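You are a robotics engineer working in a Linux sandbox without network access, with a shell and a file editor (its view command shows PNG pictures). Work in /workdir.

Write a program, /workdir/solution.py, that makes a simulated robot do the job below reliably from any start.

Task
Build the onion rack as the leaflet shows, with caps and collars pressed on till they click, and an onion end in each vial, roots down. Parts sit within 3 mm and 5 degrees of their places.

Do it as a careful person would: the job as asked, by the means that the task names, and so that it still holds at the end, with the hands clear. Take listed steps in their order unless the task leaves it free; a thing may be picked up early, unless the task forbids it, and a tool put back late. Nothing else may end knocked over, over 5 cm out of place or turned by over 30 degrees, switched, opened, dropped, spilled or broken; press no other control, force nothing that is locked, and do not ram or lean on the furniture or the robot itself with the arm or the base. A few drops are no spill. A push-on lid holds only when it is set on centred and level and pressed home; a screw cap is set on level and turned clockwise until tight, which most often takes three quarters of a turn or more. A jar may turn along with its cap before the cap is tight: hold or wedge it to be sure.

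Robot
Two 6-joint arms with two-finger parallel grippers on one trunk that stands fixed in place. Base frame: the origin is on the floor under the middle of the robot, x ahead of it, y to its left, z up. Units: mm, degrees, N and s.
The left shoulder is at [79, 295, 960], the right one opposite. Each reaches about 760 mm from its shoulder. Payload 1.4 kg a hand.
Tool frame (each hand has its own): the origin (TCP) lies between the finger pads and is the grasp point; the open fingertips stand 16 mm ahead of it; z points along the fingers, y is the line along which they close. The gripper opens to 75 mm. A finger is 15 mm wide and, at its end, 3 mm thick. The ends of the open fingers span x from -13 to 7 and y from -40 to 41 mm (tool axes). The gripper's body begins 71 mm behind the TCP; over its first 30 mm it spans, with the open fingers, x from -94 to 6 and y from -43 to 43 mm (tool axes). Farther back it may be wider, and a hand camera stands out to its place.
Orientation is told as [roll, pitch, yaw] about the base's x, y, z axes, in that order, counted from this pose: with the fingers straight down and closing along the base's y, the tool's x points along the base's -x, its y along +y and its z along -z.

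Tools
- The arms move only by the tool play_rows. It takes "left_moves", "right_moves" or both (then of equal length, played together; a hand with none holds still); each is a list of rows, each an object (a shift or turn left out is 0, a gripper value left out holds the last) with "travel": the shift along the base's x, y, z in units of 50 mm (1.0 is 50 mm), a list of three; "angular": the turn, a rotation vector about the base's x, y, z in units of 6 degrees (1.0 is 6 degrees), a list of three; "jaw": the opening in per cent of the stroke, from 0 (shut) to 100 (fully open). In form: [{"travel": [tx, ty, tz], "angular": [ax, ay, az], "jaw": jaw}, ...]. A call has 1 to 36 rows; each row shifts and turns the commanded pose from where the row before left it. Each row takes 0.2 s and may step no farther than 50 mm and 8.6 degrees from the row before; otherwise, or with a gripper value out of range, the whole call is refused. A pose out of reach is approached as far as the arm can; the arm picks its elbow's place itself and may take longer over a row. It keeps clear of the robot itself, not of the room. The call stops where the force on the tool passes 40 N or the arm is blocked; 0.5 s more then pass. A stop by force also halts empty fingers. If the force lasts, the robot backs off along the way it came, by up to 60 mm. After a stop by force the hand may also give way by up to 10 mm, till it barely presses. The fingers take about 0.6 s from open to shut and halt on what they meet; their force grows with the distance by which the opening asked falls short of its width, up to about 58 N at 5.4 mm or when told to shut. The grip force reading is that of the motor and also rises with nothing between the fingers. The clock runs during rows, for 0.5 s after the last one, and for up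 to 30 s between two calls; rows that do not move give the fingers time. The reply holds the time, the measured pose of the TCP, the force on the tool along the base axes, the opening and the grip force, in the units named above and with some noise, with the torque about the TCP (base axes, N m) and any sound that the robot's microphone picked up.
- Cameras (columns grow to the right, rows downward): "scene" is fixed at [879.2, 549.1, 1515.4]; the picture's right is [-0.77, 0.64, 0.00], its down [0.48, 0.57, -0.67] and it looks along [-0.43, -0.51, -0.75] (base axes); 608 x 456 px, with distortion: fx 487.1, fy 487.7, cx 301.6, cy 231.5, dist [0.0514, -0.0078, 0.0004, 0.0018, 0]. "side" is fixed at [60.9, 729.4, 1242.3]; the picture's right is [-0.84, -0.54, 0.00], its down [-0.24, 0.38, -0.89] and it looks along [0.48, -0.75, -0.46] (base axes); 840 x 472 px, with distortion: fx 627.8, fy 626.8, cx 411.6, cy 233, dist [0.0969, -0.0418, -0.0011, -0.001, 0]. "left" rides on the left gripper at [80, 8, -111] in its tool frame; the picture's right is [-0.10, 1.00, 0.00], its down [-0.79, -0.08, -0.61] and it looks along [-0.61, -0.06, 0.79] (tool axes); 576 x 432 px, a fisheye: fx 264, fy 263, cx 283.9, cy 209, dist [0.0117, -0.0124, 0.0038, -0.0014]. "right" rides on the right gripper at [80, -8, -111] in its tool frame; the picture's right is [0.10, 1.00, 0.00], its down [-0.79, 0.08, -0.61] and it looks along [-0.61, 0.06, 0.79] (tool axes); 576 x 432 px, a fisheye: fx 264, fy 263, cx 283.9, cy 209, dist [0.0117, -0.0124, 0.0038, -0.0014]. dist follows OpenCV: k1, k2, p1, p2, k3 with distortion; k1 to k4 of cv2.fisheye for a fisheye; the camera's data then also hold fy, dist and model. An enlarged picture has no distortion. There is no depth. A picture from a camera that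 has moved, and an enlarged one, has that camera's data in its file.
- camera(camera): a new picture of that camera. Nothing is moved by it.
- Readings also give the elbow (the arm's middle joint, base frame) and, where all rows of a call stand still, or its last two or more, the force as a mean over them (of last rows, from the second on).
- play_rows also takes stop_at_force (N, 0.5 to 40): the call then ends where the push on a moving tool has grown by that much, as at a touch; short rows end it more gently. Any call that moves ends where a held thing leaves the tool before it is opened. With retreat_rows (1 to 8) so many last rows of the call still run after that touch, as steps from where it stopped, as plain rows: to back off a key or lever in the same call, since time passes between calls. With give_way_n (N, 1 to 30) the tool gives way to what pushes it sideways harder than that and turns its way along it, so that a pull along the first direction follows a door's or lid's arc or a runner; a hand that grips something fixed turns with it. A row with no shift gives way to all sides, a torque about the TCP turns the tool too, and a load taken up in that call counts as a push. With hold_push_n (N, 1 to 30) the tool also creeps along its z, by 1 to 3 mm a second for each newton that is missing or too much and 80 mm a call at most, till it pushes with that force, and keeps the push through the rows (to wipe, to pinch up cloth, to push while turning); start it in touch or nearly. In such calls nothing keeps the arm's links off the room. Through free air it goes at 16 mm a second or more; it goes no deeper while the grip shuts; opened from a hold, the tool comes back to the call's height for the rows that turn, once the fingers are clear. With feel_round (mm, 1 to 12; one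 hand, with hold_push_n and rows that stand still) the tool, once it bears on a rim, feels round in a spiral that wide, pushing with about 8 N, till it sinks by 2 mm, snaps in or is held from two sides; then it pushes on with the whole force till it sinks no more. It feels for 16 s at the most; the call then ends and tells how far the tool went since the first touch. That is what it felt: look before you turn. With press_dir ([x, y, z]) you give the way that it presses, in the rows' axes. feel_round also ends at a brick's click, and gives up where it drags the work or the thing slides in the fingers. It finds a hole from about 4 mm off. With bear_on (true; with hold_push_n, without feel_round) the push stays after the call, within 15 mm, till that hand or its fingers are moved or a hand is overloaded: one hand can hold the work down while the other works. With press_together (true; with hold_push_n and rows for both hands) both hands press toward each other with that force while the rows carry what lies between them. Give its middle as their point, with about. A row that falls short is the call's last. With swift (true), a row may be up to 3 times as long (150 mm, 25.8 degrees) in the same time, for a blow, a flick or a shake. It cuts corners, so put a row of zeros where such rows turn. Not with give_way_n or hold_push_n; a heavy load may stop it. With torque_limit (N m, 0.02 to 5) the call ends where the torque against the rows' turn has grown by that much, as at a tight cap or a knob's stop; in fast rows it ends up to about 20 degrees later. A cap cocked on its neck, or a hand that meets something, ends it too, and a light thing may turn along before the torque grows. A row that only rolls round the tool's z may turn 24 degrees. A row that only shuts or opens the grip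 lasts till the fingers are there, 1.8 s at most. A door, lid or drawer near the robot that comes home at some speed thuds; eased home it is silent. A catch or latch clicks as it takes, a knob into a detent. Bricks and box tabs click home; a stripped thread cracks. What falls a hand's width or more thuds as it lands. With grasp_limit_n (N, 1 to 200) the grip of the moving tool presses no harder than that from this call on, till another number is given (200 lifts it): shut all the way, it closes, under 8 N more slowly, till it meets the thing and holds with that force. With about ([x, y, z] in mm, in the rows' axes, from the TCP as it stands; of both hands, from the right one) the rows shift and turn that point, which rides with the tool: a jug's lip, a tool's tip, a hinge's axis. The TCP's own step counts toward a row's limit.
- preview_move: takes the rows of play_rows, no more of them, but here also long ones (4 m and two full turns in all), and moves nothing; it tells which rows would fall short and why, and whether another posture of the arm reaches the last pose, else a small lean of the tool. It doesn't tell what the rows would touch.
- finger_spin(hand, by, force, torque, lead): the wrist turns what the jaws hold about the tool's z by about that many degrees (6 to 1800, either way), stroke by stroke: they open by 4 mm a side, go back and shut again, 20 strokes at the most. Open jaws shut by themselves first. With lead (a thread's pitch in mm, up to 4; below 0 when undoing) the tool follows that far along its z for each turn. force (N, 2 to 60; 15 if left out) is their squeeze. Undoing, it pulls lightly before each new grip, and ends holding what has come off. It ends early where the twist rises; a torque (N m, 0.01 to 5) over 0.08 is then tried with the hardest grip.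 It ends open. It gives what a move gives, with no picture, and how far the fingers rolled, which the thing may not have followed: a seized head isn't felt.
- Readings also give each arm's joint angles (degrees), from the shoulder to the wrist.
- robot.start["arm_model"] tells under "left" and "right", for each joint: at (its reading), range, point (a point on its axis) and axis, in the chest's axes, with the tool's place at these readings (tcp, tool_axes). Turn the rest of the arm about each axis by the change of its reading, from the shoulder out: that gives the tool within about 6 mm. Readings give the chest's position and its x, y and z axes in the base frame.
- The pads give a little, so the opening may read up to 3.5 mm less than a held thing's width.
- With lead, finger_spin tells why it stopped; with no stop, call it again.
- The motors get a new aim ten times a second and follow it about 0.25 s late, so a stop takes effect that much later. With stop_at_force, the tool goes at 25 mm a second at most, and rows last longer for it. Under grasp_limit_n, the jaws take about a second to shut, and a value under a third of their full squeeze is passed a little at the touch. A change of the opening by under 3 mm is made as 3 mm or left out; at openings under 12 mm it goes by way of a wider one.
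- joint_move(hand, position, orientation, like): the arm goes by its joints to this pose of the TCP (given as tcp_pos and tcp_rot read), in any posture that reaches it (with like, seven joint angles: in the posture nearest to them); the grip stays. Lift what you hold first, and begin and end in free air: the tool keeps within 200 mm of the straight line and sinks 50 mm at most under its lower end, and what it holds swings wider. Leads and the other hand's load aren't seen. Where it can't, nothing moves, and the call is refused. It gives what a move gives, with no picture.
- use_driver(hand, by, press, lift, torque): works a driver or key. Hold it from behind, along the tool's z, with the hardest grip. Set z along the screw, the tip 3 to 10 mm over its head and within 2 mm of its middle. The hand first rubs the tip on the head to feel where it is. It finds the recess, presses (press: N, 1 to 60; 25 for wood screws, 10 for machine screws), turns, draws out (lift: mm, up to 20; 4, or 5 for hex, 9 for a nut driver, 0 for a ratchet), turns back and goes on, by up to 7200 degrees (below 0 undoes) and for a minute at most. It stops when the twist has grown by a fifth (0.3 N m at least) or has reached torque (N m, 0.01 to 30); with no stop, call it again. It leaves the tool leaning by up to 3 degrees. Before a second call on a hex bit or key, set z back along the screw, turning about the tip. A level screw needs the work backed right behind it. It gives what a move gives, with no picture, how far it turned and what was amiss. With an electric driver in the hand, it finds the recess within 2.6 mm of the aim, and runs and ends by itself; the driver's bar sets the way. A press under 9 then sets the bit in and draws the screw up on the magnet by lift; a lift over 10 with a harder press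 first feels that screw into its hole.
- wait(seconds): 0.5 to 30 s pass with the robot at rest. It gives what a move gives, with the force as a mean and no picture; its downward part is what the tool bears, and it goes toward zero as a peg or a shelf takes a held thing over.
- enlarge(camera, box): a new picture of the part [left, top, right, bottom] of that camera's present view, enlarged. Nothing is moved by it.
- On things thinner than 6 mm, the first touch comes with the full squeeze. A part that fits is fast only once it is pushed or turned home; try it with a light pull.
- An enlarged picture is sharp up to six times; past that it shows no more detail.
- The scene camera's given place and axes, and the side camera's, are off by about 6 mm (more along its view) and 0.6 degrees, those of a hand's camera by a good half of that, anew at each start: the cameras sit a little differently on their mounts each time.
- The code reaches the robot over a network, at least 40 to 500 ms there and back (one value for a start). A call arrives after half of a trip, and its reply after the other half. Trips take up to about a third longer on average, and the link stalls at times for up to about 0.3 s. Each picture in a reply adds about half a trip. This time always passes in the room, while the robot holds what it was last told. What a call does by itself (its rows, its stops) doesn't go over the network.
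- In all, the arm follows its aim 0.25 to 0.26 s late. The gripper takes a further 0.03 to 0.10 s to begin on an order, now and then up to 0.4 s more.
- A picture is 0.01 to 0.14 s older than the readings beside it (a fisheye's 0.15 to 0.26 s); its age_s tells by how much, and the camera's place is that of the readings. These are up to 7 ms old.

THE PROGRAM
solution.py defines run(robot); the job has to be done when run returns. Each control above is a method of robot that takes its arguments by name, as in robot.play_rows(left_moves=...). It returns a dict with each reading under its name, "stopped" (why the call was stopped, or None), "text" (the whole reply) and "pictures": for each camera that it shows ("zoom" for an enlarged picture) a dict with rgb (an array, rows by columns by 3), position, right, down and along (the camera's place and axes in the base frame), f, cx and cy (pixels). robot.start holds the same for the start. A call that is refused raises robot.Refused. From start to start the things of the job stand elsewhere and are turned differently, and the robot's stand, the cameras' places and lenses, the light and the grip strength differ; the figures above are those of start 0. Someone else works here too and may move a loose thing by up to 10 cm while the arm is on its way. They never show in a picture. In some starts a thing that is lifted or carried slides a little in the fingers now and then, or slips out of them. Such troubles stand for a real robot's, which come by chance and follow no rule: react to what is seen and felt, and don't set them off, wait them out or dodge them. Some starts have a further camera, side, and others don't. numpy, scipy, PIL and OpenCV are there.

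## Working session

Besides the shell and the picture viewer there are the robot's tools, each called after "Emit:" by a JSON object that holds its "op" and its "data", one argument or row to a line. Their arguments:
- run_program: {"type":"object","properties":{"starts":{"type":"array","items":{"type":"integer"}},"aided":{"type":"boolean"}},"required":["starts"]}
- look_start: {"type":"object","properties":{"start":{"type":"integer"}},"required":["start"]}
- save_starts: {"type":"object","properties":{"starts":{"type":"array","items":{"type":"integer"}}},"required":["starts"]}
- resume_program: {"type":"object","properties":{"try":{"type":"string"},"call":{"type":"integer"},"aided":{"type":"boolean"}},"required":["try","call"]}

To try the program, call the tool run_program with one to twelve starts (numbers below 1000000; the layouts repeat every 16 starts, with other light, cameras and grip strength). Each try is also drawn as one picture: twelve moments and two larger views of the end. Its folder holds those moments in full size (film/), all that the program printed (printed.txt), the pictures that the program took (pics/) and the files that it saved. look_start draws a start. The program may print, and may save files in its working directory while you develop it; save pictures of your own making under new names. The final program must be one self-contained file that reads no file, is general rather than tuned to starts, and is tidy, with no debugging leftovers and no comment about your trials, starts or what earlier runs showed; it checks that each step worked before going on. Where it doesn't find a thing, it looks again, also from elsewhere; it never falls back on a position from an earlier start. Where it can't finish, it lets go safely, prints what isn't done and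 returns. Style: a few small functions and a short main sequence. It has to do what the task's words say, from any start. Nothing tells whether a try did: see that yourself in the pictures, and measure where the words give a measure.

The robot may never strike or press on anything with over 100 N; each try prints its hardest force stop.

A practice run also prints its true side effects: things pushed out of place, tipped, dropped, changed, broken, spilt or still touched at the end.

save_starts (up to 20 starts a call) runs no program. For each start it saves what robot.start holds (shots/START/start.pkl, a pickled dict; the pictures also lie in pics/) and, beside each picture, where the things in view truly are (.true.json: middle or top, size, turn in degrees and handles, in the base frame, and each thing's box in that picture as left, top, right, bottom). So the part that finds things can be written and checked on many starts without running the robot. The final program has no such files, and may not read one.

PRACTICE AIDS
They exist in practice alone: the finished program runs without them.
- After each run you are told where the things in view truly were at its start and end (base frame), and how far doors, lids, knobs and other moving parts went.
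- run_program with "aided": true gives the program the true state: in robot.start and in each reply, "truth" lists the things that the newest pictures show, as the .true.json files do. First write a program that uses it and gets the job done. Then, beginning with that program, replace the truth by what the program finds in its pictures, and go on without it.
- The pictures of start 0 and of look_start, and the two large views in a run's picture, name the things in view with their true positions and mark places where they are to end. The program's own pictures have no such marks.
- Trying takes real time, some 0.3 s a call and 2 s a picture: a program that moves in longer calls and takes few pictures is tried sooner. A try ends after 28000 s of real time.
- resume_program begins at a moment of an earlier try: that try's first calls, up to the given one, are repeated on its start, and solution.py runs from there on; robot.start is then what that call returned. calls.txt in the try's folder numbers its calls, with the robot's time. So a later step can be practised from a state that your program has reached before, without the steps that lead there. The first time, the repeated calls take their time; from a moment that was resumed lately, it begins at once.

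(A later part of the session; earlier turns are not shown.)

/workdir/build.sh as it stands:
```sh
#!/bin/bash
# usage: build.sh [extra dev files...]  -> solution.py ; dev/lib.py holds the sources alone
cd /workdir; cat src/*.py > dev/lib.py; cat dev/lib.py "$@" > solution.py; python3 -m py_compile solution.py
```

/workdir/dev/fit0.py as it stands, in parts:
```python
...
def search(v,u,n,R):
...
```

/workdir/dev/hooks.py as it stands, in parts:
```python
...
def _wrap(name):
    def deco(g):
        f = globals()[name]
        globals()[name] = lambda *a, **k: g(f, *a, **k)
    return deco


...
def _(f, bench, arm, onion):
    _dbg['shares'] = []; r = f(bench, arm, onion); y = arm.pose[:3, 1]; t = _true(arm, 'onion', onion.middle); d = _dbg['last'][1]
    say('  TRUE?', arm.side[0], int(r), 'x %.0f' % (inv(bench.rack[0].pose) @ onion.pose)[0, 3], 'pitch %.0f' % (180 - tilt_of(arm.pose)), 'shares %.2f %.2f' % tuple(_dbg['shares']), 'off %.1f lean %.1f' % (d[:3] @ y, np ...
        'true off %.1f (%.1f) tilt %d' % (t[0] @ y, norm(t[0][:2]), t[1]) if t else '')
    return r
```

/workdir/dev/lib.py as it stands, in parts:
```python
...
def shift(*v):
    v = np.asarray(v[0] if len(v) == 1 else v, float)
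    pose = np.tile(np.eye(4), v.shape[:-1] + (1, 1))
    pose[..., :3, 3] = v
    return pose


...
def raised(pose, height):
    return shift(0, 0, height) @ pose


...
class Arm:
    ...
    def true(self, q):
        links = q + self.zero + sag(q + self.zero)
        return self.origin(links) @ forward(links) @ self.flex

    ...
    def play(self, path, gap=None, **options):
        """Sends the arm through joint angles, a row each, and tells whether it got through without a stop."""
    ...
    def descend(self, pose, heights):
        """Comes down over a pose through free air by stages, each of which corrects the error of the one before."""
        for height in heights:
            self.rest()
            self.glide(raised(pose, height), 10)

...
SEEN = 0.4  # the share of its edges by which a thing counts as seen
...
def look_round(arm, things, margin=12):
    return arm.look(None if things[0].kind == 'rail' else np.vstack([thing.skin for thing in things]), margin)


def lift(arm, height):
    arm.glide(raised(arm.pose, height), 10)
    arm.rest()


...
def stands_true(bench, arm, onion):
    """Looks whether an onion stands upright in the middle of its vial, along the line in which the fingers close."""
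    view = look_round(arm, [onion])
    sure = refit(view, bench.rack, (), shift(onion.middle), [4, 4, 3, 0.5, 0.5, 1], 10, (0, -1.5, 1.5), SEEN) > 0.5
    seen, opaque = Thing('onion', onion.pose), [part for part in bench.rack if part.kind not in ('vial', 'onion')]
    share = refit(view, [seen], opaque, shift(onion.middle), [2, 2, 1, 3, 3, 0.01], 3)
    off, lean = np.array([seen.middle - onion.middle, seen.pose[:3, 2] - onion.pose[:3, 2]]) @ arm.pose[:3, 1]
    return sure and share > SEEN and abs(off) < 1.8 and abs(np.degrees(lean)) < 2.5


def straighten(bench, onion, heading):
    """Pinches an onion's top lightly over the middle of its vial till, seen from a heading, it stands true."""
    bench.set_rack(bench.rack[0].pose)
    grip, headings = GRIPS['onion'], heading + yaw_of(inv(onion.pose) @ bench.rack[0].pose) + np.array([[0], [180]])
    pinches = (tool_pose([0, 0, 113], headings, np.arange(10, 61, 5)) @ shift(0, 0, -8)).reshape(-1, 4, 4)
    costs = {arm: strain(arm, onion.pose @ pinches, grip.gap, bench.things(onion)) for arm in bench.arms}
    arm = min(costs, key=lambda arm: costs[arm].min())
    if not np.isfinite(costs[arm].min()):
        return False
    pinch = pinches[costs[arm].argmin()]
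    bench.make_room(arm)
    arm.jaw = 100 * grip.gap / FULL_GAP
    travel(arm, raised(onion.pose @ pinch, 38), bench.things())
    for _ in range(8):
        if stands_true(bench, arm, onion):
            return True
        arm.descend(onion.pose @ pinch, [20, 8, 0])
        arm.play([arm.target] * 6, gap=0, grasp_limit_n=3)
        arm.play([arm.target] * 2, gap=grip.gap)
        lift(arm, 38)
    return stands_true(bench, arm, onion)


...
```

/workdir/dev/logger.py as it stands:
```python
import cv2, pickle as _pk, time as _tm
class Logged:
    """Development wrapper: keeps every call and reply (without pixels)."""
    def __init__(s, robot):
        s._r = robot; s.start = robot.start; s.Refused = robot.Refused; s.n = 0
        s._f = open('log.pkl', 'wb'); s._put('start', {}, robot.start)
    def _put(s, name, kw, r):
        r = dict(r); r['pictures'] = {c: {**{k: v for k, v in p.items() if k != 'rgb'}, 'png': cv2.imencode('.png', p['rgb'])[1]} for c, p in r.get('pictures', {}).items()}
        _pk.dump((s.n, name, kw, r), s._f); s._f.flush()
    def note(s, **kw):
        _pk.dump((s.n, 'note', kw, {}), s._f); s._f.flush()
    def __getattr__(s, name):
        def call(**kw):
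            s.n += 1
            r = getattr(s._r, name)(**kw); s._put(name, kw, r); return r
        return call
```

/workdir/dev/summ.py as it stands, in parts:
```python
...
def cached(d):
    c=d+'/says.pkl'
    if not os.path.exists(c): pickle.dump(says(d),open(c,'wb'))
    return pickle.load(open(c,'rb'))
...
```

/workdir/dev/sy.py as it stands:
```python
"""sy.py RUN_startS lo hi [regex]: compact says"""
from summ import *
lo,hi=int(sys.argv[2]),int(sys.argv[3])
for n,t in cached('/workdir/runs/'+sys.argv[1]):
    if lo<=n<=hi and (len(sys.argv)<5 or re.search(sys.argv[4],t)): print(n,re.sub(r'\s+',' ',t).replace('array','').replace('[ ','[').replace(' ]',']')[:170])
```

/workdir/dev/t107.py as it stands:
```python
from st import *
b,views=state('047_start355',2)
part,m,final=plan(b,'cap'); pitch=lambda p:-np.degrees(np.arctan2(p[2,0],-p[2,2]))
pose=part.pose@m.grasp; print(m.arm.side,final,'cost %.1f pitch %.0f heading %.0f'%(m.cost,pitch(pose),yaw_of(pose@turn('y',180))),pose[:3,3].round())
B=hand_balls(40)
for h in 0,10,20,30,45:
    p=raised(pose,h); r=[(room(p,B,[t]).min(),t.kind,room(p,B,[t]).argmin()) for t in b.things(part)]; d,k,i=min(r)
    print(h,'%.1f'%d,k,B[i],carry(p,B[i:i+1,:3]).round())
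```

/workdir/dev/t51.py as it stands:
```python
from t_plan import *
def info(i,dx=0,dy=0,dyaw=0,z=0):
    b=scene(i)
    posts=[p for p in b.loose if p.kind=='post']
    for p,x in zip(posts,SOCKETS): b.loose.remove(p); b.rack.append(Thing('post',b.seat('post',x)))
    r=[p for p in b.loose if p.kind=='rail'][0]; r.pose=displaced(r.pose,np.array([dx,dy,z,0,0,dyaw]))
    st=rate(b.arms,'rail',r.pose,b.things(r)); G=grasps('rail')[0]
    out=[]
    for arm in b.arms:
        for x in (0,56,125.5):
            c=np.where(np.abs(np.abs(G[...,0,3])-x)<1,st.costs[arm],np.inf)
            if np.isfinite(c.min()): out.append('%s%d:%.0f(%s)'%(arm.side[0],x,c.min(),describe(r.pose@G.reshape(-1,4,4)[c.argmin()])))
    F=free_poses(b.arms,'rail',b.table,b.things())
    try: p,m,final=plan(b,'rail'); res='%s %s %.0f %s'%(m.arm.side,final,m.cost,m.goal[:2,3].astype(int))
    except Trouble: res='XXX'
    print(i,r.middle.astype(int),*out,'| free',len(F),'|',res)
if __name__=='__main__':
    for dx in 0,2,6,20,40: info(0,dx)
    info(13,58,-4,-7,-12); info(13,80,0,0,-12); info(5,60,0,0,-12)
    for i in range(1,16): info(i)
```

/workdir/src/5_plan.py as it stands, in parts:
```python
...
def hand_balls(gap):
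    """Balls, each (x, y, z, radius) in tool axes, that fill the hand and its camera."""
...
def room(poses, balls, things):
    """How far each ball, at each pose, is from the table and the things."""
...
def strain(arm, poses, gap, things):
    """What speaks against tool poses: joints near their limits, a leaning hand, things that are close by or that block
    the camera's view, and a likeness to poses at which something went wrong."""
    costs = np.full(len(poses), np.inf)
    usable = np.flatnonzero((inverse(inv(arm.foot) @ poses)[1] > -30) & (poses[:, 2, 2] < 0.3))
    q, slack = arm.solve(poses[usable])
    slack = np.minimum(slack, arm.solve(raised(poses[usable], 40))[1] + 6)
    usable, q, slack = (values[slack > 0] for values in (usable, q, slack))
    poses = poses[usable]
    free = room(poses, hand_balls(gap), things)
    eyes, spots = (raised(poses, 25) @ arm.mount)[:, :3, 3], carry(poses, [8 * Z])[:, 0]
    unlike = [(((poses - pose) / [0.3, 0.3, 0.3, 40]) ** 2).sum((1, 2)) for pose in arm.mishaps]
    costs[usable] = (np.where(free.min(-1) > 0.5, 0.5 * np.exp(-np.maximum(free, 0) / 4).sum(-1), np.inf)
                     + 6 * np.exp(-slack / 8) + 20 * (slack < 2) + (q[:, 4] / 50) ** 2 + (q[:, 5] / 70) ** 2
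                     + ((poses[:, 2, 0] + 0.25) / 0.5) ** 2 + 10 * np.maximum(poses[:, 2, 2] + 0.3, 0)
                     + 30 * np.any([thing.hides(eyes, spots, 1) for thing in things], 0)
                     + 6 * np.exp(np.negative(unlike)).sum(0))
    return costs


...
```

```bash
cd /workdir && python3 - <<'E'
p='src/5_plan.py'; s=open(p).read()
old="""    free = room(poses, hand_balls(gap), things)
"""
new="""    free = np.minimum(*(room(raised(poses, height), hand_balls(gap), things) for height in (0, 25)))
"""
assert old in s; s=s.replace(old,new)
old='''    """What speaks against tool poses: joints near their limits, a leaning hand, things that are close by or that block
    the camera's view, and a likeness to poses at which something went wrong."""'''
new='''    """What speaks against tool poses: joints near their limits, a leaning hand, things that are close by, in the way
    down or in the camera's view, and a likeness to poses at which something went wrong."""'''
assert old in s; s=s.replace(old,new); open(p,'w').write(s)
E
./build.sh dev/logger.py dev/hooks.py; cd dev; export OMP_NUM_THREADS=1 OPENBLAS_NUM_THREADS=1; python3 t107.py; python3 sy.py 047_start349 353 408 | cut -c1-150; python3 fits.py 047_start349:364,366,373,375 4 0.8
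```

```text
right True cost 7.0 pitch 48 heading 70 [469. 114. 762.]
0 2.5 vial [-61.08  33.   -44.    13.  ] [[441. 133. 837.]]
10 6.7 vial [-5.2 21.3 14.7  1.3] [[454. 135. 766.]]
20 6.7 vial [-5.2 21.3 14.7  1.3] [[454. 135. 776.]]
30 6.7 vial [-5.2 21.3 14.7  1.3] [[454. 135. 786.]]
45 6.7 vial [-5.2 21.3 14.7  1.3] [[454. 135. 801.]]
353 PLAN collar right final [721 -337 749] -> [529 -20 835] cost 3.2 pitch 45>45 hold [-5.6 1. 20.7] t=672 cpu 0
361  picked: moved [-1. 1.1 -2.5] share 0.78 gap 32.4 load [2. 0. -0.6] true None
363  sight load 0.77 [-0.3 0.2 -0.5 0.1 -0.2 -0.1] rack 0.70 [-1.3 -0.7 0.2] tilt 9 true (([-21.5, -56.3, -38.6]), 1)
365  sight load 0.83 [0.6 0.1 -1. -0.1 0.4 0.1] rack 0.73 [0. 0.4 -1.] tilt 8 true (([-15.8, -59.7, -28.5]), 1)
368  enter False h 7.4 [4.4 3.1 7.1 0.4 -0.7 0.1] F [-2.0, -0.8, 3.2] gap 32.4 clicks 0 true (([-11.5, -54.2, 0.9]), 0)
372  sight load 0.78 [-0.4 0. 0.7 -0.1 -0.4 0.1] rack 0.73 [0.8 -0.8 0.9] tilt 8 true (([-16.2, -59.6, -36.6]), 0)
374  sight load 0.82 [0.4 -0.1 -0.6 0.1 0.4 -0.1] rack 0.78 [-0.4 0.3 -1.3] tilt 8 true (([-18. , -56.3, -27.]), 0)
377  enter False h 7.4 [5.4 3.5 6.9 0.8 -1.4 0.4] F [-4.7, -3.0, 4.0] gap 32.4 clicks 0 true (([-11.9, -55.1, 1.1]), 0)
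381  sight load 0.80 [-0.1 -0.1 0.1 0. -0.1 -0.] rack 0.75 [1.5 0.9 0.4] tilt 7 true (([-11.3, -60.1, -36.]), 0)
383  sight load 0.80 [0.2 -0. -0.2 -0.1 0.1 0.1] rack 0.77 [-0.8 -0.2 -0.8] tilt 8 true (([-15. , -60.3, -27.]), 0)
386  enter False h 7.8 [3.2 5.3 7.5 1.1 -0.6 0.3] F [-1.7, -2.3, 4.3] gap 32.4 clicks 0 true (([-11.6, -55.1, 0.9]), 0)
390  sight load 0.82 [-0.2 0. 0.2 0.1 -0.2 -0.1] rack 0.71 [-0.2 0. 1.2] tilt 8 true (([-19.1, -53.3, -35.7]), 0)
392  sight load 0.81 [-0. 0. 0.1 0. -0. -0.] rack 0.71 [0.4 0.1 -1.2] tilt 9 true (([-17.8, -56.1, -30.]), 0)
395  enter False h 7.7 [7.2 -0.9 7.2 -0. -1.5 -0.3] F [-5.8, -3.1, 5.3] gap 32.4 clicks 0 true (([-11.6, -55.1, 0.9]), 0)
399  sight load 0.80 [-0.2 0. 0.2 -0.2 -0.3 0.2] rack 0.73 [-0.6 -0.3 1.3] tilt 8 true (([-19.4, -58.6, -36.2]), 0)
401  sight load 0.78 [-0.2 0.1 0.3 -0.1 -0.2 0.1] rack 0.77 [0.8 1. -1.4] tilt 9 true (([-16.8, -57.4, -28.4]), 0)
404  enter False h 7.6 [3.3 2.2 7.4 0.4 -0.8 0.1] F [-3.0, -1.6, 2.3] gap 32.4 clicks 0 true (([-11.3, -55.2, 0.9]), 0)
406 TROUBLE the collar does not go into its placeTraceback (most recent call last):
  File "/workdir/dev/fits.py", line 38, in <module>
    mont(ims,'/tmp/m1.png',int(a[0]) if a else 4,float(a[1]) if len(a)>1 else .8)
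    ~~~~^^^^^^^^^^^^^^^^^^^^^^^^^^^^^^^^^^^^^^^^^^^^^^^^^^^^^^^^^^^^^^^^^^^^^^^^^
  File "/workdir/mont.py", line 6, in mont
    w=max(i.width for i in ims);h=max(i.height for i in ims)
ValueError: max() iterable argument is empty
```

```bash
cd /workdir/dev && export OMP_NUM_THREADS=1 OPENBLAS_NUM_THREADS=1; cat t74.py; cat > t108.py <<'E'
from summ import *
import numpy as np
rows=[];seqs=[]
for d in sorted(glob.glob('/workdir/runs/04[2357]_*')):
    seq=[]
    for n,t in cached(d):
        m=re.search(r'TRUE\? (\w) (\d) x (\S+) pitch (\S+) shares (\S+) (\S+) off (\S+) lean (\S+) true off (\S+) \((\S+)\) tilt (\d+)',t)
        if m:
            r=[float(x) for x in m.groups()[1:]]; rows.append(r); seq.append(r)
            if r[0]: seqs.append(seq); seq=[]
A=np.array(rows); ok=A[:,0]==1
print(len(A),'looks; err of measure sd %.2f'%np.std(A[:,5]-A[:,7]),'p95 %.2f'%np.percentile(abs(A[:,5]-A[:,7]),95))
print('looks per check',np.bincount([len(s) for s in seqs]))
P=np.array([(s[i][5],s[i+1][5],s[i+1][7]) for s in seqs for i in range(len(s)-1)])
print('after a pinch |measured| pct',np.percentile(abs(P[:,1]),[25,50,75,90]).round(1),'share <1.8 %.2f <1.4 %.2f <1.2 %.2f'%tuple((abs(P[:,1])<x).mean() for x in (1.8,1.4,1.2)))
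F=np.array([s[0][5] for s in seqs]); print('first look share <1.8 %.2f <1.4 %.2f <1.2 %.2f'%tuple((abs(F)<x).mean() for x in (1.8,1.4,1.2)))
print('accepted true |off| pct',np.percentile(abs(A[ok,7]),[50,90,99,100]).round(1))
print('corr of successive post-pinch offsets',np.corrcoef(*np.array([(s[i][5],s[i+1][5]) for s in seqs for i in range(1,len(s)-1)]).T)[0,1].round(2))
for s in seqs:
    if len(s)>3: print([r[5] for r in s])
E
python3 t108.py
```

```text
from t51 import *
from fits import records
import os,re,collections
R=collections.defaultdict(list)
for key in sorted(os.listdir('/workdir/runs')):
    if not re.match(sys.argv[1],key) or 'The rack is built' not in open('/workdir/runs/'+key+'/printed.txt').read(): continue
    last=[]
    for n,name,kw,r in records(key):
        for t in r.get('truth',[]) if isinstance(r,dict) else []:
            last=[s for s in last if not(s['name']==t['name'] and norm(np.subtract(s['centre'][:2],t['centre'][:2]))<25)]+[t]
    B=[t for t in last if t['name']=='slate base'][-1]; P=shift(*B['centre'][:2],740)@turn('z',B['yaw'])
    Z0={'square post':794,'vial rail':818,'post cap':833,'growing vial':798,'vial collar':845,'green onion end':826}
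    for t in last:
        if t['name'] in Z0 and abs(t['centre'][2]-Z0[t['name']])<4:
            p=carry(inv(P),[t['centre']])[0]; x=min((0,) if 'rail' in t['name'] else SOCKETS if 'post' in t['name'] else WELLS,key=lambda x:abs(x-p[0]))
            d=np.hypot(p[0]-x,p[1])
            if d<8: R[t['name']].append((d,t['tilt']))
for k,v in R.items():
    v=np.array(v); print(k,len(v),'off',np.percentile(v[:,0],[50,90,100]),'tilt',collections.Counter(v[:,1].round().astype(int).tolist()).most_common())
print(t)
481 looks; err of measure sd 0.78 p95 1.60
looks per check [  0 256  69  23   3   0   1]
after a pinch |measured| pct [0.5 1.3 1.8 2.1] share <1.8 0.72 <1.4 0.53 <1.2 0.47
first look share <1.8 0.72 <1.4 0.57 <1.2 0.49
accepted true |off| pct [0.8 2.1 2.9 3.5]
corr of successive post-pinch offsets 0.66
[-2.0, 2.0, 2.0, 0.5]
[-3.5, -2.4, -2.3, -1.8]
[-2.1, -2.6, -2.0, -2.1, -2.0, -0.8]
[-2.7, 3.1, 2.1, 1.5]
```

```bash
cd /workdir/dev && export OMP_NUM_THREADS=1 OPENBLAS_NUM_THREADS=1; cat > t109.py <<'E'
from summ import *
import numpy as np
out={0:[],1:[]}
for d in sorted(glob.glob('/workdir/runs/'+sys.argv[1]+'_*')):
    seqs=[];seq=[]
    for n,t in cached(d):
        m=re.search(r'TRUE\? (\w) (\d) x (\S+) pitch (\S+) shares (\S+) (\S+) off (\S+) lean (\S+) true off (\S+) \((\S+)\) tilt (\d+)',t)
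        if m:
            r=[float(x) for x in m.groups()[1:]]; seq.append(r)
            if r[0]: seqs.append(seq); seq=[]
    if len(seqs)!=8: continue
    for a,b in zip(seqs[:4],seqs[4:]):
        other=np.sqrt(max(b[-1][8]**2-b[-1][7]**2,0)); out[len(b)>1].append((abs(a[-1][7]),other,b[-1][8]))
for k,v in out.items():
    v=np.array(v); print('pinched 2nd' if k else 'not pinched',len(v),'first axis before %.2f after %.2f, change sd %.2f'%(v[:,0].mean(),v[:,1].mean(),np.std(v[:,1]-v[:,0])),'total pct',np.percentile(v[:,2],[50,90,100]))
E
python3 t109.py '04[2357]'; grep -n "stands_true" -r ../src hooks.py exp_*.py
```

```text
not pinched 127 first axis before 1.14 after 1.10, change sd 0.20 total pct [1.5  2.64 3.6 ]
pinched 2nd 49 first axis before 0.79 after 0.95, change sd 0.48 total pct [1.6 2.6 3.2]
../src/8_handle.py:275:def stands_true(bench, arm, onion):
../src/8_handle.py:299:        if stands_true(bench, arm, onion):
../src/8_handle.py:305:    return stands_true(bench, arm, onion)
hooks.py:145:@_wrap('stands_true')
```

```bash
cd /workdir && python3 - <<'E'
p='src/8_handle.py'; s=open(p).read()
old=s[s.index('def stands_true('):s.index('    view = look_round(arm, [onion])')]
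new='''def stance(bench, arm, onion):
    """Looks how far an onion is off the middle of its vial, and how it leans, along the line in which the fingers
    close. An onion that is not seen counts as leaning."""
'''
s=s.replace(old,new)
old="    return sure and share > SEEN and abs(off) < 1.8 and abs(np.degrees(lean)) < 2.5\n"
new="    return (off, np.degrees(lean)) if sure and share > SEEN else (0, 90)\n"
assert old in s; s=s.replace(old,new)
old=s[s.index('    for _ in range(8):\n        if stands_true'):]
new='''    aside = 0
    for attempt in range(9):
        off, lean = stance(bench, arm, onion)
        if abs(off) < 1.2 + 0.1 * attempt and abs(lean) < 2.5:
            return True
        if attempt:
            aside = np.clip(aside - 0.7 * off, -3, 3)
        arm.descend(onion.pose @ pinch @ shift(aside * Y), [20, 8, 0])
        arm.play([arm.target] * 6, gap=0, grasp_limit_n=3)
        arm.play([arm.target] * 2, gap=grip.gap)
        lift(arm, 38)
    return False
'''
s=s.replace(old,new)
old='''    """Pinches an onion's top lightly over the middle of its vial till, seen from a heading, it stands true."""'''
new='''    """Pinches an onion's top lightly over the middle of its vial till, seen from a heading, it stands true. Each pinch
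    makes up for the error of the one before."""'''
assert old in s; s=s.replace(old,new)
open(p,'w').write(s)
p='dev/hooks.py'; s=open(p).read()
s=s.replace("@_wrap('stands_true')","@_wrap('stance')").replace("arm.side[0], int(r), 'x %.0f'","arm.side[0], int(abs(r[0]) < 1.2 and abs(r[1]) < 2.5), 'x %.0f'")
open(p,'w').write(s)
E
tail -42 src/8_handle.py; ./build.sh dev/logger.py dev/hooks.py; awk 'length>120' dev/lib.py; cp -r src old/src_u
```

```text
        arm.relax()
        lift(arm, seat.mouth + 16 - height_over(arm, place))
    raise Trouble(f'the {kind} does not go into its place')


def stance(bench, arm, onion):
    """Looks how far an onion is off the middle of its vial, and how it leans, along the line in which the fingers
    close. An onion that is not seen counts as leaning."""
    view = look_round(arm, [onion])
    sure = refit(view, bench.rack, (), shift(onion.middle), [4, 4, 3, 0.5, 0.5, 1], 10, (0, -1.5, 1.5), SEEN) > 0.5
    seen, opaque = Thing('onion', onion.pose), [part for part in bench.rack if part.kind not in ('vial', 'onion')]
    share = refit(view, [seen], opaque, shift(onion.middle), [2, 2, 1, 3, 3, 0.01], 3)
    off, lean = np.array([seen.middle - onion.middle, seen.pose[:3, 2] - onion.pose[:3, 2]]) @ arm.pose[:3, 1]
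    return (off, np.degrees(lean)) if sure and share > SEEN else (0, 90)


def straighten(bench, onion, heading):
    """Pinches an onion's top lightly over the middle of its vial till, seen from a heading, it stands true. Each pinch
    makes up for the error of the one before."""
    bench.set_rack(bench.rack[0].pose)
    grip, headings = GRIPS['onion'], heading + yaw_of(inv(onion.pose) @ bench.rack[0].pose) + np.array([[0], [180]])
    pinches = (tool_pose([0, 0, 113], headings, np.arange(10, 61, 5)) @ shift(0, 0, -8)).reshape(-1, 4, 4)
    costs = {arm: strain(arm, onion.pose @ pinches, grip.gap, bench.things(onion)) for arm in bench.arms}
    arm = min(costs, key=lambda arm: costs[arm].min())
    if not np.isfinite(costs[arm].min()):
        return False
    pinch = pinches[costs[arm].argmin()]
    bench.make_room(arm)
    arm.jaw = 100 * grip.gap / FULL_GAP
    travel(arm, raised(onion.pose @ pinch, 38), bench.things())
    aside = 0
    for attempt in range(9):
        off, lean = stance(bench, arm, onion)
        if abs(off) < 1.2 + 0.1 * attempt and abs(lean) < 2.5:
            return True
        if attempt:
            aside = np.clip(aside - 0.7 * off, -3, 3)
        arm.descend(onion.pose @ pinch @ shift(aside * Y), [20, 8, 0])
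        arm.play([arm.target] * 6, gap=0, grasp_limit_n=3)
        arm.play([arm.target] * 2, gap=grip.gap)
        lift(arm, 38)
    return False
```

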